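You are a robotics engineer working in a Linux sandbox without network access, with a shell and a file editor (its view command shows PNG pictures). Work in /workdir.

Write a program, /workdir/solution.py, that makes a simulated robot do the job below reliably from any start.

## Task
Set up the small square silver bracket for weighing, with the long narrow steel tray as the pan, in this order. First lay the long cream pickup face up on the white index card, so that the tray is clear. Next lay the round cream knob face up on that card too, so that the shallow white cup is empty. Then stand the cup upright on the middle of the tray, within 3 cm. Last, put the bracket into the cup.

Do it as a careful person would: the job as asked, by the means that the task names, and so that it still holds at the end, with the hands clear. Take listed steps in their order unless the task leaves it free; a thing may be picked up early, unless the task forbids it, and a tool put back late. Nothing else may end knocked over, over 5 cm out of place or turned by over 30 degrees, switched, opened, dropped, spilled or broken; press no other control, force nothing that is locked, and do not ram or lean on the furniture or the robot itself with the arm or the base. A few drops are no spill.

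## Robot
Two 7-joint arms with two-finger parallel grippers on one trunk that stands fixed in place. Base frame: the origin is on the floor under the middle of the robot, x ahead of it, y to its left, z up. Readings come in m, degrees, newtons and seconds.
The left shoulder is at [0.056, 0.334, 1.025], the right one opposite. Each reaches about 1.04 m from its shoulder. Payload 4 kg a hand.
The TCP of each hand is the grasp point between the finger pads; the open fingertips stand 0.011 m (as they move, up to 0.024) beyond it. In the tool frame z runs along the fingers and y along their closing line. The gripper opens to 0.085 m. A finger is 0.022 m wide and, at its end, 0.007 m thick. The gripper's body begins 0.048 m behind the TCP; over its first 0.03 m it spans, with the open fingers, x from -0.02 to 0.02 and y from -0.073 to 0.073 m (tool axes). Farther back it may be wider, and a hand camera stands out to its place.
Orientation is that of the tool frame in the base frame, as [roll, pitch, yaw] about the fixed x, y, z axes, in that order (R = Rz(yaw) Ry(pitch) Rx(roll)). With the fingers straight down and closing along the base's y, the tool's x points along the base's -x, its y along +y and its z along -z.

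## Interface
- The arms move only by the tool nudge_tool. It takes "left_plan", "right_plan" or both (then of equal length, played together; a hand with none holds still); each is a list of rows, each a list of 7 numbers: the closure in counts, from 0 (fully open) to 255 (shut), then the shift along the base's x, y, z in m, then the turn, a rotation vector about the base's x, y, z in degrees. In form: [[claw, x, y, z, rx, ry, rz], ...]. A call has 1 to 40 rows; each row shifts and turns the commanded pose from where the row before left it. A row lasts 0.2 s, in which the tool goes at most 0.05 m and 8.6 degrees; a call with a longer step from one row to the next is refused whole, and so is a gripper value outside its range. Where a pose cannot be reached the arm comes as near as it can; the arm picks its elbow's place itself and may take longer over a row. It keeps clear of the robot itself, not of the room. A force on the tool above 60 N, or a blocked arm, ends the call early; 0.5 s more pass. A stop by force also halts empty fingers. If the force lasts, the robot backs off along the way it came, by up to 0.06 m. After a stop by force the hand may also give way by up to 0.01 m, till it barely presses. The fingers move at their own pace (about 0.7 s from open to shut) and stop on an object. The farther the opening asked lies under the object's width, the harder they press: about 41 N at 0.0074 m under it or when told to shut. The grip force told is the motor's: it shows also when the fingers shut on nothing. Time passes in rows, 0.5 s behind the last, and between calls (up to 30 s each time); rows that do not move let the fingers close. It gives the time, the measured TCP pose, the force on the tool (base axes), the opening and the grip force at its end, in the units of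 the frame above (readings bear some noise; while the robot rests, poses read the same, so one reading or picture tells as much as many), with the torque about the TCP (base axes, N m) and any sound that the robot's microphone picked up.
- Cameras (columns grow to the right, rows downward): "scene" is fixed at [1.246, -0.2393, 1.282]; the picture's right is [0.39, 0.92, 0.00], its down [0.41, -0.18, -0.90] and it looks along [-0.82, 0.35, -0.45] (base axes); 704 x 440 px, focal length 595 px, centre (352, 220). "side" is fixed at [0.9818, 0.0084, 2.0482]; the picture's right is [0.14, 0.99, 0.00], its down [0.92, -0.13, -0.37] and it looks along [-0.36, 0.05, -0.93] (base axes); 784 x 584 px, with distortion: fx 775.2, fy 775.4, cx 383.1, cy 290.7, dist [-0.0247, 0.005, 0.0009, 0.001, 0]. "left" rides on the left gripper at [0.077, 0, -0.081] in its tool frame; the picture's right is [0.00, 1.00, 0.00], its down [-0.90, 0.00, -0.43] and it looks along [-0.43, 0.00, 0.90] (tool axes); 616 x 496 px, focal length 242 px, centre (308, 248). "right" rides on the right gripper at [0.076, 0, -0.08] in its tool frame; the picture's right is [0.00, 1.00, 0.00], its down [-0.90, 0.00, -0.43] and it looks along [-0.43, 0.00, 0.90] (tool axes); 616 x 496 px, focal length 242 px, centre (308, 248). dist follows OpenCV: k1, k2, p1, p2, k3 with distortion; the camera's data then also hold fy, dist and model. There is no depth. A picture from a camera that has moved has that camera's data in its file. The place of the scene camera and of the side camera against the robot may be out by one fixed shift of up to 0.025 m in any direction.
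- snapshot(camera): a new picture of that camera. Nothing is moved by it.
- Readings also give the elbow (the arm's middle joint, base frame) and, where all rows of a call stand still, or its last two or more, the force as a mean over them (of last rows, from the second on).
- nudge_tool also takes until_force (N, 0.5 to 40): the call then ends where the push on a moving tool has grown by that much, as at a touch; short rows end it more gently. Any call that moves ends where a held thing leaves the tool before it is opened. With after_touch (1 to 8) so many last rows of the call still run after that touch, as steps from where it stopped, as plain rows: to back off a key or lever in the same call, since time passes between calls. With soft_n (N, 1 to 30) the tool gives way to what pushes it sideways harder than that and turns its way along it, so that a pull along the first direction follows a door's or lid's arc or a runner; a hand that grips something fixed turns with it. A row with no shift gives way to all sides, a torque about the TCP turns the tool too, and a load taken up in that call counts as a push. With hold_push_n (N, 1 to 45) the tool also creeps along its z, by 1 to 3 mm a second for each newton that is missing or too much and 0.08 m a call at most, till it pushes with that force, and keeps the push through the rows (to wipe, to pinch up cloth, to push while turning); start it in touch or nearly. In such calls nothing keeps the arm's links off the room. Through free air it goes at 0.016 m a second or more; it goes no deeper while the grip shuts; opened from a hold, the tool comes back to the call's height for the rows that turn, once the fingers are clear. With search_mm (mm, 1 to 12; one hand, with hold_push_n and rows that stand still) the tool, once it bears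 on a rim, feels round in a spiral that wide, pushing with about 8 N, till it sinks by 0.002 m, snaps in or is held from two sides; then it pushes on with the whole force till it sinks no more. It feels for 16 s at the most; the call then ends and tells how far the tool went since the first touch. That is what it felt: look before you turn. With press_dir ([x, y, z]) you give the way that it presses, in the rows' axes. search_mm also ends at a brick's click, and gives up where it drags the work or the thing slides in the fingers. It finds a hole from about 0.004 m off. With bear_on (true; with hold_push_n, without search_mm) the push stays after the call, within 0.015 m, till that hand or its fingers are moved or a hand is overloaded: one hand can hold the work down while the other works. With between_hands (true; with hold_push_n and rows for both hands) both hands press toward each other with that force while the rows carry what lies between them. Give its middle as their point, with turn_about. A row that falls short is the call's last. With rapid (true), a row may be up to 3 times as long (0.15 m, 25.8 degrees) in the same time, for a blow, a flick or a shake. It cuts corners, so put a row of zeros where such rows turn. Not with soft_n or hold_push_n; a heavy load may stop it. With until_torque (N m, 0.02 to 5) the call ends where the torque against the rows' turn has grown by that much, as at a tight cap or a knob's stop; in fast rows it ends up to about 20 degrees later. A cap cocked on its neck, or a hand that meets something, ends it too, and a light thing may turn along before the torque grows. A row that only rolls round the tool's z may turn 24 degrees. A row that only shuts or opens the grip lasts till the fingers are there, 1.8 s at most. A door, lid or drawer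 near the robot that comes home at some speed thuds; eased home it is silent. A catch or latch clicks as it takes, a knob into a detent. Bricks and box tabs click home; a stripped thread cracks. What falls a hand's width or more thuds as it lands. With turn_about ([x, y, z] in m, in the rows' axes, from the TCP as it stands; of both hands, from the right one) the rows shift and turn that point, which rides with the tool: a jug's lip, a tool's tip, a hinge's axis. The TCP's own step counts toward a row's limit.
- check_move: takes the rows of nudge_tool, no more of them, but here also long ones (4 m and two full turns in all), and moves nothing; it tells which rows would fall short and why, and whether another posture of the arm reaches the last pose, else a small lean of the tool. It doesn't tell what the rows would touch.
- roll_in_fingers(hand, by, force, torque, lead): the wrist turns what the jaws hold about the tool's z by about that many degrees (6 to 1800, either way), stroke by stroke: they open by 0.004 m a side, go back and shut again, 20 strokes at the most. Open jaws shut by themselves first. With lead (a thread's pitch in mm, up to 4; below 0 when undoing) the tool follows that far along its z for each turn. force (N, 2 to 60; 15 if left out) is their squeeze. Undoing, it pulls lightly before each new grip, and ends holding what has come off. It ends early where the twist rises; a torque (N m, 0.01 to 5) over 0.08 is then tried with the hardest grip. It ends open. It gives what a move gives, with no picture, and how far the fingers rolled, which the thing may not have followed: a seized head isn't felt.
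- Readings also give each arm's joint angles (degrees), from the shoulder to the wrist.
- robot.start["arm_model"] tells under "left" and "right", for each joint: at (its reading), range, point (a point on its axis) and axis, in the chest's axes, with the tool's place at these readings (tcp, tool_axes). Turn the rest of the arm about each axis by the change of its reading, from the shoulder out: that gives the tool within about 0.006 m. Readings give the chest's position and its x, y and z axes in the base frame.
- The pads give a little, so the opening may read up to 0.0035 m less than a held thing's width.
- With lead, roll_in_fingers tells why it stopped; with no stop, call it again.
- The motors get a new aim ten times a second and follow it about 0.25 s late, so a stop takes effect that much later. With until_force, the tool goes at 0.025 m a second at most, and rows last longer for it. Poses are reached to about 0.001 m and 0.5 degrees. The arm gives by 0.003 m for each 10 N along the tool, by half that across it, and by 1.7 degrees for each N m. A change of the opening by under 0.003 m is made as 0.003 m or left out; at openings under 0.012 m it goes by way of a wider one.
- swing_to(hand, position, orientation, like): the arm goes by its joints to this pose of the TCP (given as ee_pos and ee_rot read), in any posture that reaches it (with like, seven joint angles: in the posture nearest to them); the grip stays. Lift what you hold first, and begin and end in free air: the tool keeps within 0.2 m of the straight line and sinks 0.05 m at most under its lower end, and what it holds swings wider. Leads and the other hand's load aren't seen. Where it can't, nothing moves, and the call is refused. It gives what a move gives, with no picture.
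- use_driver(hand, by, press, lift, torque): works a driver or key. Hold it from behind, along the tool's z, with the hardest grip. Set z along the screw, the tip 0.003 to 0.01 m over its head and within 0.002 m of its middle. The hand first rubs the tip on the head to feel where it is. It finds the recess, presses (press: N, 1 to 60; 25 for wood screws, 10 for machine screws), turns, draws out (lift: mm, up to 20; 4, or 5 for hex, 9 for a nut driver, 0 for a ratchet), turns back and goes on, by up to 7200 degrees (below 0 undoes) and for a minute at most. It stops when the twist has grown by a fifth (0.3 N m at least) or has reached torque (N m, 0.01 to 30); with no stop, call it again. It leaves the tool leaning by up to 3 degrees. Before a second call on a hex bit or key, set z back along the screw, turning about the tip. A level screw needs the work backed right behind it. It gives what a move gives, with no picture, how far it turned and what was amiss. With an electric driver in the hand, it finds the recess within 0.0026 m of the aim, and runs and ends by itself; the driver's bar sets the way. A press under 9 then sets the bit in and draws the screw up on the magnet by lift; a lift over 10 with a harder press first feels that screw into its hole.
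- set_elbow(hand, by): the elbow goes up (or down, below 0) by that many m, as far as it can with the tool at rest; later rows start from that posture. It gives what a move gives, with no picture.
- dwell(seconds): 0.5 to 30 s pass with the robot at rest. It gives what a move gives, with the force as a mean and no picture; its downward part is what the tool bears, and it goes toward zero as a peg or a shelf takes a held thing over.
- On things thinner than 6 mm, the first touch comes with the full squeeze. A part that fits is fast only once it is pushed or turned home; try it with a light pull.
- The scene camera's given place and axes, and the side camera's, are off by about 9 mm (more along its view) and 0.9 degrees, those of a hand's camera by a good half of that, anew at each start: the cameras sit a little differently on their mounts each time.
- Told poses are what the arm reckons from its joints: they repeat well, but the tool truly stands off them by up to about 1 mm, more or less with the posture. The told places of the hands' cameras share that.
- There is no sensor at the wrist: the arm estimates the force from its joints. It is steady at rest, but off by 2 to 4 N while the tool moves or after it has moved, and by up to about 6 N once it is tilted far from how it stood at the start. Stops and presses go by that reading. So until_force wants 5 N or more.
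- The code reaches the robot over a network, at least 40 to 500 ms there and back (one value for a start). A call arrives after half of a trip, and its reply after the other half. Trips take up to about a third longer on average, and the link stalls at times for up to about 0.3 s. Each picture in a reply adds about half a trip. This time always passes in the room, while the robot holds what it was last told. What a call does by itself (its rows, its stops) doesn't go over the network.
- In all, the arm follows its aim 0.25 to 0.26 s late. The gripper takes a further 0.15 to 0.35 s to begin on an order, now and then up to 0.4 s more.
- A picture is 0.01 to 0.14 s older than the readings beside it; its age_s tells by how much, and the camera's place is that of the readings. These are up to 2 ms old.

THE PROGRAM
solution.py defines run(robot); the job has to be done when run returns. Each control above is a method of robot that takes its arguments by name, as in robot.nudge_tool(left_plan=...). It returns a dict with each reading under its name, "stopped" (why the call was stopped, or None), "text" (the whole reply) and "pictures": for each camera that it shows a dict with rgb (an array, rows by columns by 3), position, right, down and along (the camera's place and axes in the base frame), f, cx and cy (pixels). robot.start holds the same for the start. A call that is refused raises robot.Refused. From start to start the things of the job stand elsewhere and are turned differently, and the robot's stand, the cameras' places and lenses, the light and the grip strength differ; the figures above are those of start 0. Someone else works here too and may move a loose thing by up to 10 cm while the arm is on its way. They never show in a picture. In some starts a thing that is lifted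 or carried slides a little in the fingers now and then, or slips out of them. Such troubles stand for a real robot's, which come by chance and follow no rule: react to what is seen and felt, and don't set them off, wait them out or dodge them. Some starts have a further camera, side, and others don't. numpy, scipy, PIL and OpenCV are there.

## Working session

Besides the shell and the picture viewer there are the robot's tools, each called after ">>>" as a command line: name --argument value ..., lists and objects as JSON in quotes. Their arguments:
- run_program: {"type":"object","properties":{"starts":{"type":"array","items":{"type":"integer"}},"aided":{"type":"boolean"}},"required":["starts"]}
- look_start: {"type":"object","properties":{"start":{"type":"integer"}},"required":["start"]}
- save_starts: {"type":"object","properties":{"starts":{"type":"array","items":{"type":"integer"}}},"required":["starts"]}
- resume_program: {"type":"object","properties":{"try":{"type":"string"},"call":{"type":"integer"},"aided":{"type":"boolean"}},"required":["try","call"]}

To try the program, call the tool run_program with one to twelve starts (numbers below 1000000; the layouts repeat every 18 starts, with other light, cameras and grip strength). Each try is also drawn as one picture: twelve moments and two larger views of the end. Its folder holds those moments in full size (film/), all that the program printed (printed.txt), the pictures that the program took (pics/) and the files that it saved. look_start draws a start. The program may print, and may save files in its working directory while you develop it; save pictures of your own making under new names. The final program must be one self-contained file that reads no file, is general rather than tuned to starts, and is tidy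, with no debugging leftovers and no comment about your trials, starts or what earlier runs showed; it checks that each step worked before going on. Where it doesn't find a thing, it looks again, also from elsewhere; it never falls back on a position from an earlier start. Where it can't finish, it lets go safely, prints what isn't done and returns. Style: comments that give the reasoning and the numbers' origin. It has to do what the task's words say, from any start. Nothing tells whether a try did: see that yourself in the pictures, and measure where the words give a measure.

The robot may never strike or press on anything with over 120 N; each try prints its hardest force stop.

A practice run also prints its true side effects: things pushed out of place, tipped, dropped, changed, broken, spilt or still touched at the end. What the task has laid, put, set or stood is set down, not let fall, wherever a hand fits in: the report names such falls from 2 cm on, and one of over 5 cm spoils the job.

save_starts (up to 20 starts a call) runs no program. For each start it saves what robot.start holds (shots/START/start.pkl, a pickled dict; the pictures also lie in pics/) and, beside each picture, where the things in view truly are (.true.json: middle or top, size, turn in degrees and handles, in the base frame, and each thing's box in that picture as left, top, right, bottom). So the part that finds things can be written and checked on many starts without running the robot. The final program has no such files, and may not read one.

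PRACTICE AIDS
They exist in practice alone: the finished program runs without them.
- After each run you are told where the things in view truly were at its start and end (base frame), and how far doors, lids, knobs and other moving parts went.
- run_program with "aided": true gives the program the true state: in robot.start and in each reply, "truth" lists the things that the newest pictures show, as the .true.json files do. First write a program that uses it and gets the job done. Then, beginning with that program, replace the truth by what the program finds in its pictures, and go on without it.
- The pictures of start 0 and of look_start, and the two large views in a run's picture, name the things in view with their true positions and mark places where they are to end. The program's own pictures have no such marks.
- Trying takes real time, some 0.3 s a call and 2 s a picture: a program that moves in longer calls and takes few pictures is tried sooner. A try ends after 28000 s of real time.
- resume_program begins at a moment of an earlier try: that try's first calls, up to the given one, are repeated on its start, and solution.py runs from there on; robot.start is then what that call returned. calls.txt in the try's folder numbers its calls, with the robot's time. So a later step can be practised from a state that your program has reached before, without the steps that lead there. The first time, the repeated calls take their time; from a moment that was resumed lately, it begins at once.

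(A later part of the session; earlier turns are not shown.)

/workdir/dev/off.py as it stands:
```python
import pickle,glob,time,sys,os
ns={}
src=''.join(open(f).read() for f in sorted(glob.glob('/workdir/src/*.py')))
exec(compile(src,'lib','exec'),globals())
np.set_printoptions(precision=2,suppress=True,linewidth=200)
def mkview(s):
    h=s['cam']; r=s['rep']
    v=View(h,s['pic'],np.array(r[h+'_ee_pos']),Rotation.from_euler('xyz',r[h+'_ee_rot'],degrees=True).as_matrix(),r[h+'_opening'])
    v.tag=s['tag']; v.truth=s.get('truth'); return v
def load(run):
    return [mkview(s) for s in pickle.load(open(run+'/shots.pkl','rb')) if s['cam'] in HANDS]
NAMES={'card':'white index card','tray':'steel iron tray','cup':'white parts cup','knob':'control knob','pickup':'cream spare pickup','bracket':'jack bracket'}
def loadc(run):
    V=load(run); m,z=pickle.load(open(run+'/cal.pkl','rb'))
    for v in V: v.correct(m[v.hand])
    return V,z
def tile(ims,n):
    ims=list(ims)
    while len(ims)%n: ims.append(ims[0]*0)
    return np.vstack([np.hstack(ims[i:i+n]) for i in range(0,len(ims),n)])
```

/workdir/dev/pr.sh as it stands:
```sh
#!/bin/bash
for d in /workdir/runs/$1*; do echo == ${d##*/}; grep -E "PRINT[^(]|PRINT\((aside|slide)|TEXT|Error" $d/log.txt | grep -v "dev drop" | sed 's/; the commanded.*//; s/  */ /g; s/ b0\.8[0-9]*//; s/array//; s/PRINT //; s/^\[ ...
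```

>>> run_program --starts '[36,41,44,49,51,53,48,50,52,45,38,43]' --aided true

```text
start 36: the program ran to its end; ended at 699 s after 370 calls; force stops 0; side effects: none; picture: runs/047_start36/film.png
truly, at the start (base frame, m): cream spare pickup middle [0.662, 0.049, 0.811], turned -66.0 degrees; white index card middle [0.655, -0.19, 0.8], turned -90.0 degrees; control knob middle [0.675, 0.33, 0.81], turned -90.0 degrees; white parts cup middle [0.675, 0.33, 0.815], turned -90.0 degrees; steel iron tray top [0.655, 0.08, 0.804], turned -90.0 degrees; jack bracket middle [0.732, 0.106, 0.802], turned -177.0 degrees
truly, at the end (base frame, m): cream spare pickup middle [0.668, -0.182, 0.808], turned -90.0 degrees; white index card middle [0.655, -0.19, 0.8], turned -90.0 degrees; control knob middle [0.636, -0.156, 0.806], turned -129.0 degrees; white parts cup middle [0.654, 0.075, 0.827], turned -66.0 degrees; steel iron tray top [0.655, 0.08, 0.804], turned -90.0 degrees; jack bracket middle [0.653, 0.075, 0.818], turned -114.0 degrees
truly, parts that move: third tuning peg turns from 0 (shut) to 360 (open) degrees: 0 at the start, 0 to 0 on the way, 0 at the end; third string post turns from 0 (shut) to 360 (open) degrees: 0 at the start, 0 to 0 on the way, 0 at the end; second tuning peg turns from 0 (shut) to 360 (open) degrees: 0 at the start, 0 to 0 on the way, 0 at the end; second string post turns from 0 (shut) to 360 (open) degrees: 0 at the start, 0 to 0 on the way, 0 at the end; first tuning peg turns from 0 (shut) to 360 (open) degrees: 0 at the start, 0 to 0 on the way, 0 at the end; first string post turns from 0 (shut) to 360 (open) degrees: 0 at the start, 0 to 0 on the way, 0 at the end; fifth string post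 turns from 0 (shut) to 360 (open) degrees: -0 at the start, -0 to -0 on the way, -0 at the end; sixth string post turns from 0 (shut) to 360 (open) degrees: -0 at the start, -0 to -0 on the way, -0 at the end

start 41: the program ran to its end; ended at 617 s after 248 calls; force stops 0; side effects: none; picture: runs/047_start41/film.png
truly, at the start (base frame, m): cream spare pickup middle [0.697, 0.094, 0.811], turned -73.0 degrees; white index card middle [0.705, -0.14, 0.8], turned -90.0 degrees; control knob middle [0.725, 0.38, 0.81], turned -90.0 degrees; white parts cup middle [0.725, 0.38, 0.815], turned -90.0 degrees; steel iron tray top [0.705, 0.13, 0.804], turned -90.0 degrees; jack bracket middle [0.739, -0.244, 0.802], turned -35.0 degrees; nine volt battery middle [0.805, -0.122, 0.808], turned -90.0 degrees; steel iron tray middle [0.705, 0.13, 0.806], turned -90.0 degrees
truly, at the end (base frame, m): cream spare pickup middle [0.719, -0.133, 0.808], turned -91.0 degrees; white index card middle [0.705, -0.141, 0.8], turned -90.0 degrees; control knob middle [0.685, -0.104, 0.806], turned 158.0 degrees; white parts cup middle [0.704, 0.132, 0.827], turned -93.0 degrees; steel iron tray top [0.705, 0.13, 0.804], turned -90.0 degrees; jack bracket middle [0.702, 0.132, 0.818], turned -17.0 degrees
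truly, parts that move: ink pad lid turns from 0 (shut) to 115 (open) degrees: -0 at the start, -0 to -0 on the way, -0 at the end; third tuning peg turns from 0 (shut) to 360 (open) degrees: 0 at the start, 0 to 0 on the way, 0 at the end; third string post turns from 0 (shut) to 360 (open) degrees: 0 at the start, 0 to 0 on the way, 0 at the end; first tuning peg turns from 0 (shut) to 360 (open) degrees: 0 at the start, 0 to 0 on the way, 0 at the end; second tuning peg turns from 0 (shut) to 360 (open) degrees: 0 at the start, 0 to 0 on the way, 0 at the end; first string post turns from 0 (shut) to 360 (open) degrees: 0 at the start, 0 to 0 on the way, 0 at the end; second string post turns from 0 (shut) to 360 (open) degrees: 0 at the start, 0 to 0 on the way, 0 at the end; fourth string post turns from 0 (shut) to 360 (open) degrees: -0 at the start, -0 to -0 on the way, -0 at the end

start 44: the program ran to its end; ended at 743 s after 376 calls; force stops 0; side effects: none; picture: runs/047_start44/film.png
truly, at the start (base frame, m): cream spare pickup middle [0.755, 0.0, 0.811], turned -90.0 degrees; white index card middle [0.755, -0.19, 0.8], turned -90.0 degrees; control knob middle [0.775, 0.33, 0.81], turned -90.0 degrees; white parts cup middle [0.775, 0.33, 0.815], turned -90.0 degrees; steel iron tray top [0.755, 0.08, 0.804], turned -90.0 degrees; jack bracket middle [0.858, 0.135, 0.802], turned -42.0 degrees
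truly, at the end (base frame, m): cream spare pickup middle [0.741, -0.179, 0.808], turned -91.0 degrees; white index card middle [0.755, -0.192, 0.8], turned -90.0 degrees; control knob middle [0.773, -0.191, 0.806], turned -58.0 degrees; white parts cup middle [0.76, 0.336, 0.815], turned -36.0 degrees; steel iron tray top [0.755, 0.08, 0.804], turned -90.0 degrees; jack bracket middle [0.864, 0.144, 0.812], turned -17.0 degrees
truly, parts that move: ink pad lid turns from 0 (shut) to 115 (open) degrees: -0 at the start, -0 to -0 on the way, -0 at the end; third tuning peg turns from 0 (shut) to 360 (open) degrees: 0 at the start, 0 to 0 on the way, 0 at the end; second tuning peg turns from 0 (shut) to 360 (open) degrees: 0 at the start, 0 to 0 on the way, 0 at the end; first tuning peg turns from 0 (shut) to 360 (open) degrees: 0 at the start, 0 to 0 on the way, 0 at the end; second string post turns from 0 (shut) to 360 (open) degrees: 0 at the start, 0 to 0 on the way, 0 at the end; first string post turns from 0 (shut) to 360 (open) degrees: 0 at the start, 0 to 0 on the way, 0 at the end; third string post turns from 0 (shut) to 360 (open) degrees: 0 at the start, 0 to 0 on the way, 0 at the end

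start 49: the program ran to its end; ended at 577 s after 295 calls; force stops 0; side effects: none; picture: runs/047_start49/film.png
truly, at the start (base frame, m): cream spare pickup middle [0.596, 0.119, 0.811], turned -81.0 degrees; white index card middle [0.605, -0.14, 0.8], turned -90.0 degrees; control knob middle [0.625, 0.38, 0.81], turned -90.0 degrees; white parts cup middle [0.625, 0.38, 0.815], turned -90.0 degrees; steel iron tray top [0.605, 0.13, 0.804], turned -90.0 degrees; jack bracket middle [0.768, 0.14, 0.802], turned 25.0 degrees; steel iron tray middle [0.605, 0.13, 0.806], turned -90.0 degrees; nine volt battery middle [0.705, -0.122, 0.808], turned -90.0 degrees
truly, at the end (base frame, m): cream spare pickup middle [0.62, -0.132, 0.808], turned -90.0 degrees; white index card middle [0.605, -0.14, 0.8], turned -90.0 degrees; control knob middle [0.587, -0.14, 0.806], turned -143.0 degrees; white parts cup middle [0.605, 0.126, 0.827], turned -68.0 degrees; steel iron tray top [0.605, 0.13, 0.804], turned -90.0 degrees; jack bracket middle [0.605, 0.128, 0.818], turned 70.0 degrees; steel iron tray middle [0.605, 0.13, 0.806], turned -90.0 degrees; ink pad lid middle [0.835, -0.465, 0.814], turned to -0.0 degrees (shut 0.0, open 115.0)
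truly, parts that move: third tuning peg turns from 0 (shut) to 360 (open) degrees: 0 at the start, 0 to 0 on the way, 0 at the end; third string post turns from 0 (shut) to 360 (open) degrees: 0 at the start, 0 to 0 on the way, 0 at the end; second tuning peg turns from 0 (shut) to 360 (open) degrees: 0 at the start, 0 to 0 on the way, 0 at the end; second string post turns from 0 (shut) to 360 (open) degrees: 0 at the start, 0 to 0 on the way, 0 at the end; ink pad lid turns from 0 (shut) to 115 (open) degrees: -0 at the start, -0 to -0 on the way, -0 at the end; first tuning peg turns from 0 (shut) to 360 (open) degrees: 0 at the start, 0 to 0 on the way, 0 at the end; fifth string post turns from 0 (shut) to 360 (open) degrees: -0 at the start, -0 to -0 on the way, -0 at the end; sixth string post turns from 0 (shut) to 360 (open) degrees: -0 at the start, -0 to -0 on the way, -0 at the end

start 51: the program ran to its end; ended at 544 s after 257 calls; force stops 0; side effects: none; picture: runs/047_start51/film.png
truly, at the start (base frame, m): cream spare pickup middle [0.668, 0.128, 0.811], turned -90.0 degrees; white index card middle [0.655, -0.19, 0.8], turned -90.0 degrees; control knob middle [0.675, 0.33, 0.81], turned -90.0 degrees; white parts cup middle [0.675, 0.33, 0.815], turned -90.0 degrees; steel iron tray top [0.655, 0.08, 0.804], turned -90.0 degrees; jack bracket middle [0.745, 0.102, 0.802], turned 60.0 degrees; steel iron tray middle [0.655, 0.08, 0.806], turned -90.0 degrees; nine volt battery middle [0.755, -0.172, 0.808], turned -90.0 degrees
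truly, at the end (base frame, m): cream spare pickup middle [0.671, -0.188, 0.808], turned -90.0 degrees; white index card middle [0.655, -0.19, 0.8], turned -90.0 degrees; control knob middle [0.634, -0.153, 0.806], turned 152.0 degrees; white parts cup middle [0.656, 0.083, 0.827], turned -87.0 degrees; steel iron tray top [0.655, 0.08, 0.804], turned -90.0 degrees; jack bracket middle [0.655, 0.083, 0.818], turned 66.0 degrees
truly, parts that move: third tuning peg turns from 0 (shut) to 360 (open) degrees: 0 at the start, 0 to 0 on the way, 0 at the end; second tuning peg turns from 0 (shut) to 360 (open) degrees: 0 at the start, 0 to 0 on the way, 0 at the end; first tuning peg turns from 0 (shut) to 360 (open) degrees: 0 at the start, 0 to 0 on the way, 0 at the end; ink pad lid turns from 0 (shut) to 115 (open) degrees: -0 at the start, -0 to -0 on the way, -0 at the end; third string post turns from 0 (shut) to 360 (open) degrees: 0 at the start, 0 to 0 on the way, 0 at the end; second string post turns from 0 (shut) to 360 (open) degrees: 0 at the start, 0 to 0 on the way, 0 at the end; first string post turns from 0 (shut) to 360 (open) degrees: 0 at the start, 0 to 0 on the way, 0 at the end; control plate tone knob turns from 0 (shut) to 300 (open) degrees: 0 at the start, 0 to 0 on the way, 0 at the end

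start 53: the program ran to its end; ended at 607 s after 278 calls; force stops 0; side effects: none; picture: runs/047_start53/film.png
truly, at the start (base frame, m): cream spare pickup middle [0.713, 0.229, 0.811], turned 84.0 degrees; white index card middle [0.705, -0.14, 0.8], turned -90.0 degrees; control knob middle [0.725, 0.38, 0.81], turned -90.0 degrees; white parts cup middle [0.725, 0.38, 0.815], turned -90.0 degrees; steel iron tray top [0.705, 0.13, 0.804], turned -90.0 degrees; jack bracket middle [0.643, -0.07, 0.802], turned -40.0 degrees; steel iron tray middle [0.705, 0.13, 0.806], turned -90.0 degrees
truly, at the end (base frame, m): cream spare pickup middle [0.719, -0.132, 0.808], turned 90.0 degrees; white index card middle [0.705, -0.14, 0.8], turned -90.0 degrees; control knob middle [0.684, -0.105, 0.806], turned -4.0 degrees; white parts cup middle [0.707, 0.133, 0.827], turned -86.0 degrees; steel iron tray top [0.704, 0.13, 0.804], turned -89.0 degrees; jack bracket middle [0.707, 0.133, 0.818], turned -55.0 degrees
truly, parts that move: ink pad lid turns from 0 (shut) to 115 (open) degrees: -0 at the start, -0 to -0 on the way, -0 at the end; third tuning peg turns from 0 (shut) to 360 (open) degrees: 0 at the start, 0 to 0 on the way, 0 at the end; third string post turns from 0 (shut) to 360 (open) degrees: 0 at the start, 0 to 0 on the way, 0 at the end; second tuning peg turns from 0 (shut) to 360 (open) degrees: 0 at the start, 0 to 0 on the way, 0 at the end; first tuning peg turns from 0 (shut) to 360 (open) degrees: 0 at the start, 0 to 0 on the way, 0 at the end; second string post turns from 0 (shut) to 360 (open) degrees: 0 at the start, 0 to 0 on the way, 0 at the end; first string post turns from 0 (shut) to 360 (open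) degrees: 0 at the start, 0 to 0 on the way, 0 at the end; fourth string post turns from 0 (shut) to 360 (open) degrees: -0 at the start, -0 to -0 on the way, -0 at the end

start 48: the program ran to its end; ended at 603 s after 289 calls; force stops 0; side effects: none; picture: runs/047_start48/film.png
truly, at the start (base frame, m): cream spare pickup middle [0.602, -0.129, 0.811], turned 118.0 degrees; white index card middle [0.605, -0.34, 0.8], turned -90.0 degrees; control knob middle [0.625, 0.18, 0.81], turned -90.0 degrees; white parts cup middle [0.625, 0.18, 0.815], turned -90.0 degrees; steel iron tray top [0.605, -0.07, 0.804], turned -90.0 degrees; jack bracket middle [0.693, -0.178, 0.802], turned 53.0 degrees; steel iron tray middle [0.605, -0.07, 0.806], turned -90.0 degrees; nine volt battery middle [0.705, -0.322, 0.808], turned -90.0 degrees
truly, at the end (base frame, m): cream spare pickup middle [0.618, -0.349, 0.808], turned -90.0 degrees; white index card middle [0.605, -0.34, 0.8], turned -90.0 degrees; control knob middle [0.587, -0.341, 0.806], turned -59.0 degrees; white parts cup middle [0.607, -0.074, 0.827], turned -110.0 degrees; steel iron tray top [0.605, -0.07, 0.804], turned -90.0 degrees; jack bracket middle [0.604, -0.075, 0.818], turned 116.0 degrees; nine volt battery middle [0.705, -0.322, 0.808], turned -90.0 degrees
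truly, parts that move: third tuning peg turns from 0 (shut) to 360 (open) degrees: 0 at the start, 0 to 0 on the way, 0 at the end; second tuning peg turns from 0 (shut) to 360 (open) degrees: 0 at the start, 0 to 0 on the way, 0 at the end; first tuning peg turns from 0 (shut) to 360 (open) degrees: 0 at the start, 0 to 0 on the way, 0 at the end; third string post turns from 0 (shut) to 360 (open) degrees: 0 at the start, 0 to 0 on the way, 0 at the end; second string post turns from 0 (shut) to 360 (open) degrees: 0 at the start, 0 to 0 on the way, 0 at the end; first string post turns from 0 (shut) to 360 (open) degrees: 0 at the start, 0 to 0 on the way, 0 at the end; sixth string post turns from 0 (shut) to 360 (open) degrees: -0 at the start, -0 to -0 on the way, -0 at the end; fifth string post turns from 0 (shut) to 360 (open) degrees: -0 at the start, -0 to -0 on the way, -0 at the end

start 50: the program ran to its end; ended at 1111 s after 556 calls; force stops 0; side effects: none; picture: runs/047_start50/film.png
truly, at the start (base frame, m): cream spare pickup middle [0.705, 0.0, 0.811], turned -90.0 degrees; white index card middle [0.705, -0.19, 0.8], turned -90.0 degrees; control knob middle [0.725, 0.33, 0.81], turned -90.0 degrees; white parts cup middle [0.725, 0.33, 0.815], turned -90.0 degrees; steel iron tray top [0.705, 0.08, 0.804], turned -90.0 degrees; jack bracket middle [0.739, -0.28, 0.802], turned -61.0 degrees; steel iron tray middle [0.705, 0.08, 0.806], turned -90.0 degrees
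truly, at the end (base frame, m): cream spare pickup middle [0.723, -0.199, 0.808], turned 90.0 degrees; white index card middle [0.707, -0.19, 0.8], turned -90.0 degrees; control knob middle [0.69, -0.154, 0.806], turned 152.0 degrees; white parts cup middle [0.68, 0.075, 0.827], turned 24.0 degrees; steel iron tray top [0.681, 0.077, 0.804], turned -85.0 degrees; jack bracket middle [0.68, 0.078, 0.818], turned -22.0 degrees
truly, parts that move: third tuning peg turns from 0 (shut) to 360 (open) degrees: 0 at the start, 0 to 0 on the way, 0 at the end; ink pad lid turns from 0 (shut) to 115 (open) degrees: -0 at the start, -0 to -0 on the way, -0 at the end; second tuning peg turns from 0 (shut) to 360 (open) degrees: 0 at the start, 0 to 0 on the way, 0 at the end; first tuning peg turns from 0 (shut) to 360 (open) degrees: 0 at the start, 0 to 0 on the way, 0 at the end; third string post turns from 0 (shut) to 360 (open) degrees: 0 at the start, 0 to 0 on the way, 0 at the end; second string post turns from 0 (shut) to 360 (open) degrees: 0 at the start, 0 to 0 on the way, 0 at the end; first string post turns from 0 (shut) to 360 (open) degrees: 0 at the start, 0 to 0 on the way, 0 at the end; fourth string post turns from 0 (shut) to 360 (open) degrees: -0 at the start, -0 to -0 on the way, -0 at the end

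start 52: the program ran to its end; ended at 475 s after 248 calls; force stops 0; side effects: none; picture: runs/047_start52/film.png
truly, at the start (base frame, m): cream spare pickup middle [0.537, -0.002, 0.811], turned 82.0 degrees; white index card middle [0.555, -0.19, 0.8], turned -90.0 degrees; control knob middle [0.575, 0.33, 0.81], turned -90.0 degrees; white parts cup middle [0.575, 0.33, 0.815], turned -90.0 degrees; steel iron tray top [0.555, 0.08, 0.804], turned -90.0 degrees; jack bracket middle [0.697, 0.149, 0.802], turned -54.0 degrees; steel iron tray middle [0.555, 0.08, 0.806], turned -90.0 degrees; nine volt battery middle [0.655, -0.172, 0.808], turned -90.0 degrees
truly, at the end (base frame, m): cream spare pickup middle [0.571, -0.2, 0.808], turned 97.0 degrees; white index card middle [0.555, -0.19, 0.8], turned -90.0 degrees; control knob middle [0.535, -0.151, 0.806], turned -101.0 degrees; white parts cup middle [0.555, 0.077, 0.827], turned -90.0 degrees; steel iron tray top [0.555, 0.08, 0.804], turned -90.0 degrees; jack bracket middle [0.553, 0.078, 0.818], turned -117.0 degrees; nine volt battery middle [0.655, -0.172, 0.808], turned -90.0 degrees; rubber stamp middle [0.8, -0.41, 0.839], turned -90.0 degrees; ink pad lid middle [0.785, -0.515, 0.814], turned to -0.0 degrees (shut 0.0, open 115.0); black ink pad middle [0.787, -0.515, 0.806], turned -90.0 degrees; first tuning peg middle [0.849, 0.435, 0.833], turned to 0.0 degrees (shut 0.0, open 360.0); second tuning peg middle [0.849, 0.401, 0.833], turned to 0.0 degrees (shut 0.0, open 360.0); steel iron tray middle [0.555, 0.08, 0.806], turned -90.0 degrees; third tuning peg middle [0.849, 0.367, 0.833], turned to 0.0 degrees (shut 0.0, open 360.0)
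truly, parts that move: third tuning peg turns from 0 (shut) to 360 (open) degrees: 0 at the start, 0 to 0 on the way, 0 at the end; second tuning peg turns from 0 (shut) to 360 (open) degrees: 0 at the start, 0 to 0 on the way, 0 at the end; first tuning peg turns from 0 (shut) to 360 (open) degrees: 0 at the start, 0 to 0 on the way, 0 at the end; sixth tuning peg turns from 0 (shut) to 360 (open) degrees: -0 at the start, -0 to -0 on the way, -0 at the end; ink pad lid turns from 0 (shut) to 115 (open) degrees: -0 at the start, -0 to -0 on the way, -0 at the end; third string post turns from 0 (shut) to 360 (open) degrees: 0 at the start, 0 to 0 on the way, 0 at the end; second string post turns from 0 (shut) to 360 (open) degrees: 0 at the start, 0 to 0 on the way, 0 at the end; sixth string post turns from 0 (shut) to 360 (open) degrees: -0 at the start, -0 to -0 on the way, -0 at the end

start 45: the program ran to its end; ended at 449 s after 232 calls; force stops 0; side effects: none; picture: runs/047_start45/film.png
truly, at the start (base frame, m): cream spare pickup middle [0.702, -0.056, 0.811], turned -115.0 degrees; white index card middle [0.705, -0.24, 0.8], turned -90.0 degrees; control knob middle [0.725, 0.28, 0.81], turned -90.0 degrees; white parts cup middle [0.725, 0.28, 0.815], turned -90.0 degrees; steel iron tray top [0.705, 0.03, 0.804], turned -90.0 degrees; jack bracket middle [0.789, -0.335, 0.802], turned -93.0 degrees; steel iron tray middle [0.705, 0.03, 0.806], turned -90.0 degrees
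truly, at the end (base frame, m): cream spare pickup middle [0.722, -0.25, 0.808], turned -90.0 degrees; white index card middle [0.705, -0.24, 0.8], turned -90.0 degrees; control knob middle [0.687, -0.239, 0.806], turned -129.0 degrees; white parts cup middle [0.705, 0.033, 0.827], turned -68.0 degrees; steel iron tray top [0.705, 0.03, 0.804], turned -90.0 degrees; jack bracket middle [0.708, 0.018, 0.818], turned -63.0 degrees
truly, parts that move: third tuning peg turns from 0 (shut) to 360 (open) degrees: 0 at the start, 0 to 0 on the way, 0 at the end; second tuning peg turns from 0 (shut) to 360 (open) degrees: 0 at the start, 0 to 0 on the way, 0 at the end; first tuning peg turns from 0 (shut) to 360 (open) degrees: 0 at the start, 0 to 0 on the way, 0 at the end; ink pad lid turns from 0 (shut) to 115 (open) degrees: -0 at the start, -0 to -0 on the way, -0 at the end; third string post turns from 0 (shut) to 360 (open) degrees: 0 at the start, 0 to 0 on the way, 0 at the end; second string post turns from 0 (shut) to 360 (open) degrees: 0 at the start, 0 to 0 on the way, 0 at the end; first string post turns from 0 (shut) to 360 (open) degrees: 0 at the start, 0 to 0 on the way, 0 at the end; fifth string post turns from 0 (shut) to 360 (open) degrees: -0 at the start, -0 to -0 on the way, -0 at the end

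start 38: the program ran to its end; ended at 611 s after 291 calls; force stops 0; side effects: none; picture: runs/047_start38/film.png
truly, at the start (base frame, m): cream spare pickup middle [0.655, -0.1, 0.811], turned -90.0 degrees; white index card middle [0.655, -0.29, 0.8], turned -90.0 degrees; control knob middle [0.675, 0.23, 0.81], turned -90.0 degrees; white parts cup middle [0.675, 0.23, 0.815], turned -90.0 degrees; steel iron tray top [0.655, -0.02, 0.804], turned -90.0 degrees; jack bracket middle [0.76, -0.197, 0.802], turned -7.0 degrees; steel iron tray middle [0.655, -0.02, 0.806], turned -90.0 degrees
truly, at the end (base frame, m): cream spare pickup middle [0.67, -0.282, 0.808], turned -90.0 degrees; white index card middle [0.655, -0.29, 0.8], turned -90.0 degrees; control knob middle [0.635, -0.304, 0.806], turned -142.0 degrees; white parts cup middle [0.657, -0.017, 0.827], turned -78.0 degrees; steel iron tray top [0.655, -0.02, 0.804], turned -90.0 degrees; jack bracket middle [0.656, -0.016, 0.818], turned -62.0 degrees; nine volt battery middle [0.755, -0.272, 0.808], turned -90.0 degrees
truly, parts that move: third tuning peg turns from 0 (shut) to 360 (open) degrees: 0 at the start, 0 to 0 on the way, 0 at the end; second tuning peg turns from 0 (shut) to 360 (open) degrees: 0 at the start, 0 to 0 on the way, 0 at the end; first tuning peg turns from 0 (shut) to 360 (open) degrees: 0 at the start, 0 to 0 on the way, 0 at the end; third string post turns from 0 (shut) to 360 (open) degrees: 0 at the start, 0 to 0 on the way, 0 at the end; second string post turns from 0 (shut) to 360 (open) degrees: 0 at the start, 0 to 0 on the way, 0 at the end; first string post turns from 0 (shut) to 360 (open) degrees: 0 at the start, 0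 to 0 on the way, 0 at the end; ink pad lid turns from 0 (shut) to 115 (open) degrees: -0 at the start, -0 to -0 on the way, -0 at the end; sixth string post turns from 0 (shut) to 360 (open) degrees: -0 at the start, -0 to -0 on the way, -0 at the end

start 43: the program ran to its end; ended at 1045 s after 509 calls; force stops 0; side effects: none; picture: runs/047_start43/film.png
truly, at the start (base frame, m): cream spare pickup middle [0.655, 0.084, 0.811], turned 93.0 degrees; white index card middle [0.655, -0.19, 0.8], turned -90.0 degrees; control knob middle [0.675, 0.33, 0.81], turned -90.0 degrees; white parts cup middle [0.675, 0.33, 0.815], turned -90.0 degrees; steel iron tray top [0.655, 0.08, 0.804], turned -90.0 degrees; jack bracket middle [0.802, -0.131, 0.802], turned 77.0 degrees; steel iron tray middle [0.655, 0.08, 0.806], turned -90.0 degrees; nine volt battery middle [0.755, -0.172, 0.808], turned -90.0 degrees
truly, at the end (base frame, m): cream spare pickup middle [0.67, -0.183, 0.808], turned 90.0 degrees; white index card middle [0.655, -0.19, 0.8], turned -90.0 degrees; control knob middle [0.638, -0.166, 0.806], turned 150.0 degrees; white parts cup middle [0.656, 0.076, 0.827], turned -68.0 degrees; steel iron tray top [0.654, 0.08, 0.804], turned -90.0 degrees; jack bracket middle [0.655, 0.075, 0.818], turned 124.0 degrees
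truly, parts that move: third tuning peg turns from 0 (shut) to 360 (open) degrees: 0 at the start, 0 to 0 on the way, 0 at the end; second tuning peg turns from 0 (shut) to 360 (open) degrees: 0 at the start, 0 to 0 on the way, 0 at the end; first tuning peg turns from 0 (shut) to 360 (open) degrees: 0 at the start, 0 to 0 on the way, 0 at the end; ink pad lid turns from 0 (shut) to 115 (open) degrees: -0 at the start, -0 to -0 on the way, -0 at the end; third string post turns from 0 (shut) to 360 (open) degrees: 0 at the start, 0 to 0 on the way, 0 at the end; second string post turns from 0 (shut) to 360 (open) degrees: 0 at the start, 0 to 0 on the way, 0 at the end; first string post turns from 0 (shut) to 360 (open) degrees: 0 at the start, 0 to 0 on the way, 0 at the end; fourth string post turns from 0 (shut) to 360 (open) degrees: -0 at the start, -0 to -0 on the way, -0 at the end
```

```bash
cd /workdir && dev/pr.sh 047_start44 60; dev/pr.sh 047_start50 60 | grep -v "(knob)"; dev/pr.sh 047_start43 60 | grep -v "(knob)"
```

```text
== 047_start44
[c44] DROP pickup row 13/18 h24 -> [0.766, -0.113, 0.815] tilt 10
[c99] DROP knob row 23/35 h21 -> [0.748, 0.055, 0.814] tilt 76
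[c145] PRINT(aside) knob
[c145] right right tipped knob lean 55 flip -55 h 64 1 [ 0.729 -0.321] 9.7
[c184] DROP cup row 14/19 h26 -> [0.763, 0.142, 0.827] tilt 0
[c231] DROP bracket row 10/14 h49 -> [0.864, 0.144, 0.812] tilt 90
[c293] PRINT(aside) cup
[c307] LA: the bracket has not been found
[c376] Not done: stand the cup on the middle of the tray; put the bracket into the cup
== 047_start50
[c37] LA: the pickup has been moved
[c68] DROP pickup row 8/21 h24 -> [0.707, 0.049, 0.811] tilt 0
[c114] DROP knob row 12/35 h25 -> [0.722, 0.268, 0.806] tilt 0
[c165] DROP cup row 13/19 h25 -> [0.712, 0.161, 0.827] tilt 0
[c210] LA: the tray has been moved
[c263] DROP bracket row 8/25 h22 -> [0.725, -0.193, 0.817] tilt 0
[c299] LA: the bracket is not where it was
[c339] LA: the fingers met something  bracket
[c371] LA: the fingers met something  bracket
[c403] LA: the fingers met something  bracket
[c435] LA: the fingers met something  bracket
[c467] LA: the fingers met something  bracket
[c556] All four steps are done.
== 047_start43
[c44] DROP pickup row 5/21 h24 -> [0.655, 0.083, 0.811] tilt 0
[c90] DROP knob row 9/35 h37 -> [0.657, 0.322, 0.814] tilt 76
[c132] PRINT(aside) knob
[c132] right left tipped knob lean 0 flip 0 h 27 15 [0.639 0.489] 13.5
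[c138] LA: stopped in row 6 (left hand): the held thing left the tool
[c165] LA: the fingers met something  knob
[c196] LA: the fingers met something  knob
[c220] LA: the fingers met something  knob
[c244] LA: the fingers met something  knob
[c275] LA: the fingers met something  knob
[c299] LA: the fingers met something  knob
[c323] LA: the fingers met something  knob
[c347] LA: the fingers met something  knob
[c371] LA: the fingers met something  knob
[c415] DROP cup row 15/19 h25 -> [0.666, 0.121, 0.824] tilt 7
[c462] DROP bracket row 11/20 h33 -> [0.783, -0.105, 0.802] tilt 0
[c509] All four steps are done.
```

```bash
cd /workdir && cat dev/crop.py | head -30; sed 's/  */ /g; s/ b0\.8[0-9]*//; s/array//' runs/047_start44/log.txt | awk '/c2[0-3][0-9]\]/' | grep -vE "find.* (card|tray|pickup|knob) " | cut -c1-170 | head -30; echo; sed 's/  */ /g; s/ b0\.8[0-9]*//; s/array//' runs/047_start50/log.txt | awk '/c(2[6-9]|[34][0-9]|5[0-2])[0-9]\]/' | grep -vE "find.* (card|tray|pickup|knob|cup) |knob\)" | cut -c1-170 | head -60
```

```text
# crop.py kind:run#idx ... -> rectified crops with the true outline
exec(open('/workdir/dev/off.py').read())
ims=[]; C={}
for a in sys.argv[2:]:
    k,rest=a.split(':'); run,i=rest.split('#'); run='/workdir/runs/'+run.replace('s','_start',1)
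    if run not in C: C.clear(); C[run]=loadc(run)
    V,z=C[run]; v=V[int(i)]; T=v.truth[NAMES[k]]
    half={'tray':0.19,'card':0.09,'cup':0.07,'pickup':0.06}.get(k,0.04)
    g=Grid(T['centre'][:2],half,half/150); im,val=v.from_above(g,T['foot_top_z'][1],v.rgb)
    im=(im*(0.4+0.6*val[...,None])).astype(np.uint8)[:301,:301,::-1][::-1,::-1].copy(); cv2.putText(im,a,(3,14),0,0.5,(0,0,255),1); ims.append(im)
cv2.imwrite('/workdir/pics/show.png',tile(ims,int(sys.argv[1])))
[442.1 c202] PRINT(knob)#67/3 knob [ 0.7733 -0.1903] 0 sc0.77 seen1.00 | err [0.3 0.7] dz0.5 yaw0 tilt0
[442.1 c202] PLAN True ('left', 'cup', 'lean', 10, 'toe', 0.011, 'yaw', 0.0, 'gap', 0.008, 'h', -15, 0, ([0.7562, 0.08 ]), 0.27)
[451.9 c205] find#68/1 cup [0.7646 0.1428] 0 sc0.68 seen0.97 | err [1.6 0.8] dz0.5 yaw0 tilt0
[455.5 c208] find#69/1 cup [0.7646 0.1428] 0 sc0.56 seen0.72 | err [1.6 0.8] dz0.5 yaw0 tilt0
[460.9 c209] feel False above goal -0.5 [0.5, 1.5, -1.1]
[462.6 c210] grip 0.0052 41.0 [0.7754 0.1848 0.8513]
[462.6 c210] route 7 x 0.775 0.775 0.754 h 29 29 28
[465.0 c211] grip 0.0052 41.1 [0.7533 0.1238 0.8624]
[465.0 c212] INHAND cup [ 0.3 3.2 -5.1] tilt 4 yaw 
[469.4 c213] feel False above goal 4.3 [-0.2, 1.4, 3.3]
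[475.9 c217] find#71/1 cup [0.7594 0.0826] 0 sc0.69 seen0.98 | err [1.4 0.6] dz0.5 yaw0 tilt0
[475.9 c217] PLAN True ('right', 'bracket', 'lean', 45, 'toe', 0.0008, 'yaw', 90, 'gap', 0.008, 'h', 48, 31, ([0.7594, 0.0826]), 6.34)
[484.3 c220] find#72/1 bracket [0.8582 0.1343] 139 sc0.89 seen1.00 | err [ 0.2 -0.7] dz0.5 yaw1 tilt0
[487.6 c223] find#73/1 bracket [0.8581 0.1347] 138 sc0.91 seen1.00 | err [ 0.1 -0.3] dz0.5 yaw0 tilt0
[493.3 c224] feel True above goal 6.3 [-1.7, 0.9, 1.4]
[496.5 c226] grip 0.0239 43.1 [0.8582 0.1322 0.8256]
[496.5 c226] route 10 x 0.858 0.858 0.752 h 25 49 49 49
[506.6 c231] PRINT DROP bracket row 10/14 h49 -> [0.864, 0.144, 0.812] tilt 90
[506.6 c231] PRINT Looking again: dev drop

[559.0 c263] PRINT DROP bracket row 8/25 h22 -> [0.725, -0.193, 0.817] tilt 0
[559.0 c263] PRINT Looking again: dev drop
[571.2 c274] find#91/4 bracket None
[586.5 c277] find#92/1 bracket None
[589.0 c279] find#93/1 bracket None
[592.3 c281] find#94/1 bracket None
[600.3 c284] find#95/1 bracket [ 0.7203 -0.1799] 90 b0.7997 sc0.51 seen0.92 | err [-4.7 13.1] dz-15.3 yaw-32 tilt0
[620.9 c297] PLAN True ('right', 'bracket', 'lean', 15, 'toe', 0.0008, 'yaw', 90, 'gap', 0.008, 'h', 0, 34, ([0.6798, 0.0777]), 25.97)
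[627.5 c299] find#102/1 bracket None
[627.5 c299] PRINT Looking again: the bracket is not seen where it was
[639.5 c310] find#106/4 bracket None
[653.3 c313] find#107/1 bracket None
[655.7 c315] find#108/1 bracket None
[658.6 c317] find#109/1 bracket None
[666.5 c320] find#110/1 bracket [ 0.7201 -0.18 ] 90 b0.7997 sc0.54 seen0.93 | err [-4.9 13. ] dz-15.3 yaw-32 tilt0
[686.0 c333] PLAN True ('right', 'bracket', 'lean', 25, 'toe', 0.0008, 'yaw', 90, 'gap', 0.008, 'h', 0, 34, ([0.68 , 0.0777]), 28.79)
[692.3 c335] find#117/1 bracket None
[696.0 c338] find#118/1 bracket None
[700.0 c339] TRUE MOVE jack bracket [0.725, -0.193, 0.817] -58.0 -> [0.728, -0.193, 0.817] -58.0 tilt 0
[700.0 c339] feel True above goal 24.1 [1.0, 0.3, 2.2]
[700.0 c339] PRINT Looking again: the fingers met something on their way down to the bracket
[713.3 c350] find#122/4 bracket None
[729.2 c353] find#123/1 bracket [ 0.7276 -0.1942] 122 b0.7997 sc0.58 seen0.99 | err [-0.4 -1.2] dz-15.3 yaw0 tilt0
[744.5 c365] PLAN True ('right', 'bracket', 'lean', 15, 'toe', 0.0008, 'yaw', 90, 'gap', 0.008, 'h', 32, 34, ([0.6801, 0.0776]), 30.98)
[750.8 c367] find#130/1 bracket [ 0.7253 -0.1944] 125 b0.7997 sc0.57 seen0.80 | err [-2.7 -1.4] dz-15.3 yaw3 tilt0
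[754.6 c370] find#131/1 bracket [ 0.7234 -0.1955] 122 b0.7997 sc0.58 seen0.90 | err [-4.6 -2.5] dz-15.3 yaw-0 tilt0
[758.8 c371] feel True above goal 22.7 [0.6, -0.1, 1.0]
[758.8 c371] PRINT Looking again: the fingers met something on their way down to the bracket
[771.9 c382] find#135/4 bracket None
[786.7 c385] find#136/1 bracket [ 0.729 -0.1937] 36 b0.7997 sc0.48 seen0.84 | err [-0. -0.7] dz-15.3 yaw-85 tilt0
[800.5 c397] PLAN True ('right', 'bracket', 'lean', 25, 'toe', 0.0008, 'yaw', 0, 'gap', 0.008, 'h', 36, 34, ([0.6799, 0.0776]), 31.69)
[806.6 c399] find#143/1 bracket [ 0.7286 -0.1937] 122 b0.7997 sc0.65 seen0.86 | err [-0.4 -0.7] dz-15.3 yaw1 tilt0
[810.3 c402] find#144/1 bracket [ 0.7274 -0.1949] 123 b0.7997 sc0.56 seen0.92 | err [-1.6 -1.9] dz-15.3 yaw2 tilt0
[814.2 c403] TRUE MOVE cream spare pickup [0.721, -0.18, 0.808] -92.0 -> [0.724, -0.179, 0.808] -92.0 tilt 0
[814.2 c403] TRUE MOVE jack bracket [0.729, -0.193, 0.817] -59.0 -> [0.732, -0.192, 0.817] -59.0 tilt 0
[814.2 c403] feel True above goal 22.6 [0.5, 0.9, 1.2]
[814.2 c403] PRINT Looking again: the fingers met something on their way down to the bracket
[827.7 c414] find#148/4 bracket None
[842.9 c417] find#149/1 bracket [ 0.7316 -0.1919] 121 b0.7997 sc0.67 seen0.93 | err [-0.4 0.1] dz-15.3 yaw0 tilt0
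[857.8 c429] PLAN True ('right', 'bracket', 'lean', 15, 'toe', 0.0008, 'yaw', 90, 'gap', 0.008, 'h', 31, 34, ([0.6799, 0.0776]), 33.98)
[864.3 c431] find#156/1 bracket [ 0.7294 -0.1933] 121 b0.7997 sc0.64 seen0.86 | err [-2.6 -1.3] dz-15.3 yaw-0 tilt0
[868.0 c434] find#157/1 bracket [ 0.728 -0.1944] 115 b0.7997 sc0.57 seen0.90 | err [-4. -2.4] dz-15.3 yaw-6 tilt0
[871.7 c435] feel True above goal 22.8 [-0.2, -0.5, 0.0]
[871.7 c435] PRINT Looking again: the fingers met something on their way down to the bracket
[884.2 c446] find#161/4 bracket None
[898.7 c449] find#162/1 bracket [ 0.7347 -0.1917] 113 b0.7997 sc0.51 seen0.86 | err [ 1.7 -0.7] dz-15.3 yaw-7 tilt0
[912.8 c461] PLAN True ('right', 'bracket', 'lean', 35, 'toe', 0.0008, 'yaw', 0, 'gap', 0.008, 'h', -67, 34, ([0.6798, 0.0778]), 34.49)
[920.7 c463] find#169/1 bracket [ 0.7337 -0.1933] 120 b0.7997 sc0.58 seen0.83 | err [ 0.7 -2.3] dz-15.3 yaw0 tilt0
[924.4 c466] find#170/1 bracket [ 0.7326 -0.1922] 118 b0.7997 sc0.57 seen0.81 | err [-0.4 -1.2] dz-15.3 yaw-2 tilt0
[929.5 c467] TRUE MOVE jack bracket [0.733, -0.191, 0.817] -60.0 -> [0.736, -0.191, 0.817] -57.0 tilt 0
[929.5 c467] feel True above goal 15.6 [-0.7, 0.2, 2.3]
[929.5 c467] PRINT Looking again: the fingers met something on their way down to the bracket
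[943.6 c478] find#174/4 bracket None
[958.6 c481] find#175/1 bracket [ 0.7355 -0.1917] 123 b0.7997 sc0.67 seen0.92 | err [-0.5 -0.7] dz-15.3 yaw0 tilt0
[973.3 c493] PLAN True ('left', 'bracket', 'lean', 35, 'toe', 0.0008, 'yaw', 0, 'gap', 0.008, 'h', -57, -23, ([0.6799, 0.0778]), 36.23)
[985.3 c496] find#182/1 bracket [ 0.7372 -0.1912] 122 b0.7997 sc0.69 seen0.88 | err [ 1.2 -0.2] dz-15.3 yaw-1 tilt0
[989.1 c499] find#183/1 bracket [ 0.7356 -0.1895] 123 b0.7997 sc0.59 seen0.84 | err [-0.4 1.5] dz-15.3 yaw0 tilt0
[996.1 c500] TRUE MOVE cream spare pickup [0.727, -0.179, 0.808] -90.0 -> [0.733, -0.181, 0.808] -84.0 tilt 0
[996.1 c500] TRUE MOVE jack bracket [0.736, -0.191, 0.817] -57.0 -> [0.742, -0.192, 0.817] -52.0 tilt 0
[996.1 c500] feel True above goal 8.6 [-0.7, 0.2, 2.6]
```

View /workdir/runs/047_start44/film.png

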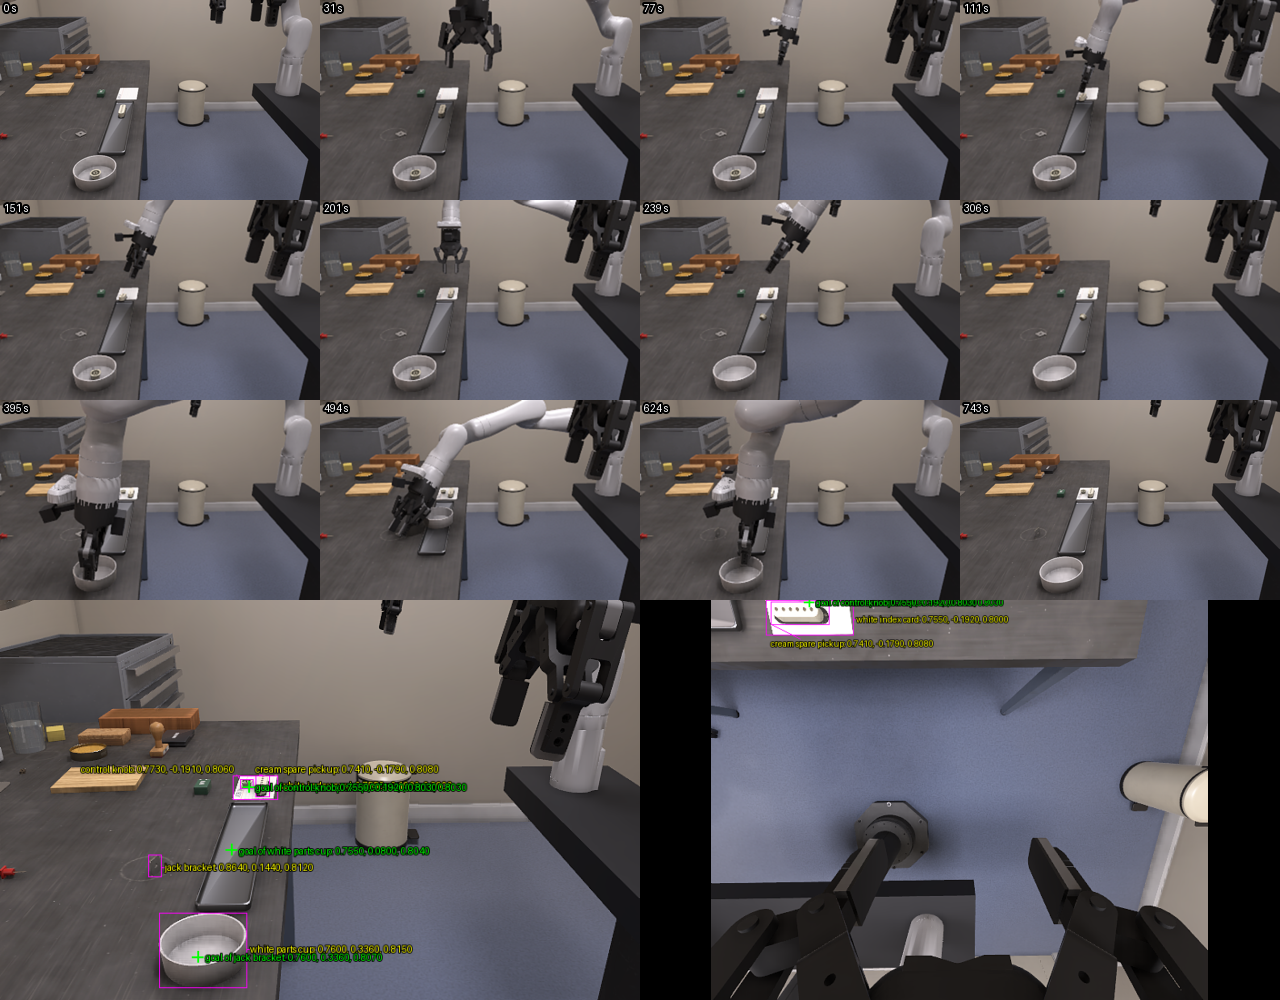

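```bash
cd /workdir && grep "TRUE MOVE steel" runs/047_start50/log.txt | cut -c1-170;  sed 's/  */ /g; s/ b0\.8[0-9]*//; s/array//' runs/047_start43/log.txt | awk '/c(1[3-9]|[23][0-9])[0-9]\]/' | grep -E "PLAN|knob\)|TRUE|feel|right |grip" | cut -c1-150 | head -48
```

```text
[431.6 c198]    TRUE MOVE steel iron tray [0.705, 0.08, 0.806] -90.0 -> [0.698, 0.078, 0.806] -88.0 tilt 0
[434.9 c200]    TRUE MOVE steel iron tray [0.698, 0.078, 0.806] -88.0 -> [0.692, 0.078, 0.806] -87.0 tilt 0
[438.0 c202]    TRUE MOVE steel iron tray [0.692, 0.078, 0.806] -87.0 -> [0.686, 0.077, 0.806] -86.0 tilt 0
[442.9 c204]    TRUE MOVE steel iron tray [0.686, 0.077, 0.806] -86.0 -> [0.682, 0.077, 0.806] -85.0 tilt 0
[272.5 c132] PRINT(knob)#47/3 tipped knob [0.6562 0.3212] 117 sc0.53 seen1.00 | err [-0.8 -0.8] dz3.0 yaw0 tilt76
[272.5 c132] PRINT right left tipped knob lean 0 flip 0 h 27 15 [0.639 0.489] 13.5
[288.3 c136] feel False above goal 1.3 [-0.2, -0.6, -0.9]
[290.4 c137] grip 0.0127 24.5 [0.6604 0.3219 0.8367]
[322.7 c159] PRINT(knob)#54/3 knob [0.6695 0.2998] 0 sc0.83 seen1.00 | err [-0.5 -1.2] dz-0.0 yaw0 tilt0
[322.7 c159] PLAN True ('left', 'knob', 'lean', 20, 'toe', 0.009, 'yaw', 0.0, 'gap', 0.004, 'h', 72, -11, ([ 0.637, -0.166]), 5.78)
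[342.5 c165] feel True above goal 9.4 [1.1, 2.2, 0.2]
[369.0 c183] PRINT(knob)#63/3 pickup [ 0.6695 -0.1825] 89 sc0.67 seen1.00 | err [-0.5 0.5] dz-0.0 yaw-1 tilt0
[381.8 c190] PRINT(knob)#66/3 knob [0.6711 0.3002] 0 sc0.83 seen1.00 | err [ 0.1 -0.8] dz-0.0 yaw0 tilt0
[381.8 c190] PLAN True ('left', 'knob', 'lean', 20, 'toe', 0.009, 'yaw', 0.0, 'gap', 0.004, 'h', 72, -11, ([ 0.637 , -0.1665]), 8.75)
[401.3 c196] feel True above goal 9.0 [1.0, 1.1, -1.4]
[428.9 c214] PRINT(knob)#75/3 knob [0.6726 0.2995] 0 sc0.83 seen1.00 | err [-0.4 -0.5] dz-0.0 yaw0 tilt0
[428.9 c214] PLAN True ('left', 'knob', 'lean', 20, 'toe', 0.009, 'yaw', 0.0, 'gap', 0.004, 'h', 72, -11, ([ 0.637 , -0.1665]), 11.71)
[448.6 c220] feel True above goal 9.1 [0.1, 1.9, -0.1]
[477.0 c238] PRINT(knob)#84/3 knob [0.6736 0.2994] 0 sc0.83 seen1.00 | err [-0.4 -0.6] dz-0.0 yaw0 tilt0
[477.0 c238] PLAN True ('left', 'knob', 'lean', 20, 'toe', 0.009, 'yaw', 0.0, 'gap', 0.004, 'h', 72, -11, ([ 0.637 , -0.1665]), 14.73)
[496.8 c244] feel True above goal 9.3 [-0.7, -0.4, 1.7]
[530.0 c262] PRINT(knob)#93/3 pickup [ 0.6695 -0.1826] 89 sc0.67 seen1.00 | err [-0.5 0.4] dz-0.0 yaw-1 tilt0
[543.1 c269] PRINT(knob)#96/3 knob [0.6748 0.3001] 0 sc0.82 seen1.00 | err [-0.2 -0.9] dz-0.0 yaw0 tilt0
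[543.1 c269] PLAN True ('left', 'knob', 'lean', 20, 'toe', 0.009, 'yaw', 0.0, 'gap', 0.008, 'h', 72, -11, ([ 0.637, -0.167]), 16.96)
[563.0 c275] feel True above goal 15.6 [0.1, 1.9, -0.9]
[590.3 c293] PRINT(knob)#105/3 knob [0.6749 0.3005] 0 sc0.84 seen1.00 | err [-0.1 -0.5] dz-0.0 yaw0 tilt0
[590.3 c293] PLAN True ('left', 'knob', 'lean', 20, 'toe', 0.009, 'yaw', 0.0, 'gap', 0.004, 'h', 72, -11, ([ 0.6369, -0.1665]), 20.69)
[610.3 c299] feel True above goal 9.3 [-1.3, 2.6, 0.0]
[638.6 c317] PRINT(knob)#114/3 knob [0.6756 0.3002] 0 sc0.83 seen1.00 | err [-0.4 -0.8] dz-0.0 yaw0 tilt0
[638.6 c317] PLAN True ('left', 'knob', 'lean', 20, 'toe', 0.009, 'yaw', 0.0, 'gap', 0.004, 'h', 72, -11, ([ 0.6369, -0.1665]), 23.69)
[660.1 c323] feel True above goal 9.2 [0.2, 3.7, 0.5]
[688.4 c341] PRINT(knob)#123/3 knob [0.6773 0.3007] 0 sc0.85 seen1.00 | err [ 0.3 -1.3] dz-0.0 yaw0 tilt0
[688.4 c341] PLAN True ('left', 'knob', 'lean', 20, 'toe', 0.009, 'yaw', 0.0, 'gap', 0.004, 'h', 72, -11, ([ 0.6369, -0.1665]), 26.71)
[709.1 c347] feel True above goal 9.4 [0.6, 2.8, 1.4]
[735.6 c365] PRINT(knob)#132/3 knob [0.6781 0.3005] 0 sc0.82 seen1.00 | err [ 0.1 -0.5] dz-0.0 yaw0 tilt0
[735.6 c365] PLAN True ('left', 'knob', 'lean', 20, 'toe', 0.009, 'yaw', 0.0, 'gap', 0.004, 'h', 72, -11, ([ 0.6369, -0.1665]), 29.71)
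[756.5 c371] feel True above goal 9.4 [-1.2, 2.2, 1.0]
[783.9 c389] PRINT(knob)#141/3 knob [0.679 0.3007] 0 sc0.83 seen1.00 | err [-0. -1.3] dz-0.0 yaw0 tilt0
[783.9 c389] PLAN True ('left', 'knob', 'lean', 20, 'toe', 0.009, 'yaw', 0.0, 'gap', 0.004, 'h', 72, -11, ([ 0.6369, -0.1661]), 32.7)
[805.1 c395] feel False above goal -0.8 [-2.1, 1.6, -1.4]
[807.1 c396] grip 0.0227 24.8 [0.6801 0.3049 0.8391]
[814.9 c397] grip 0.0227 24.0 [ 0.6424 -0.1669 0.8578]
[819.7 c399] feel False above goal 2.7 [0.0, 3.3, 3.9]
```

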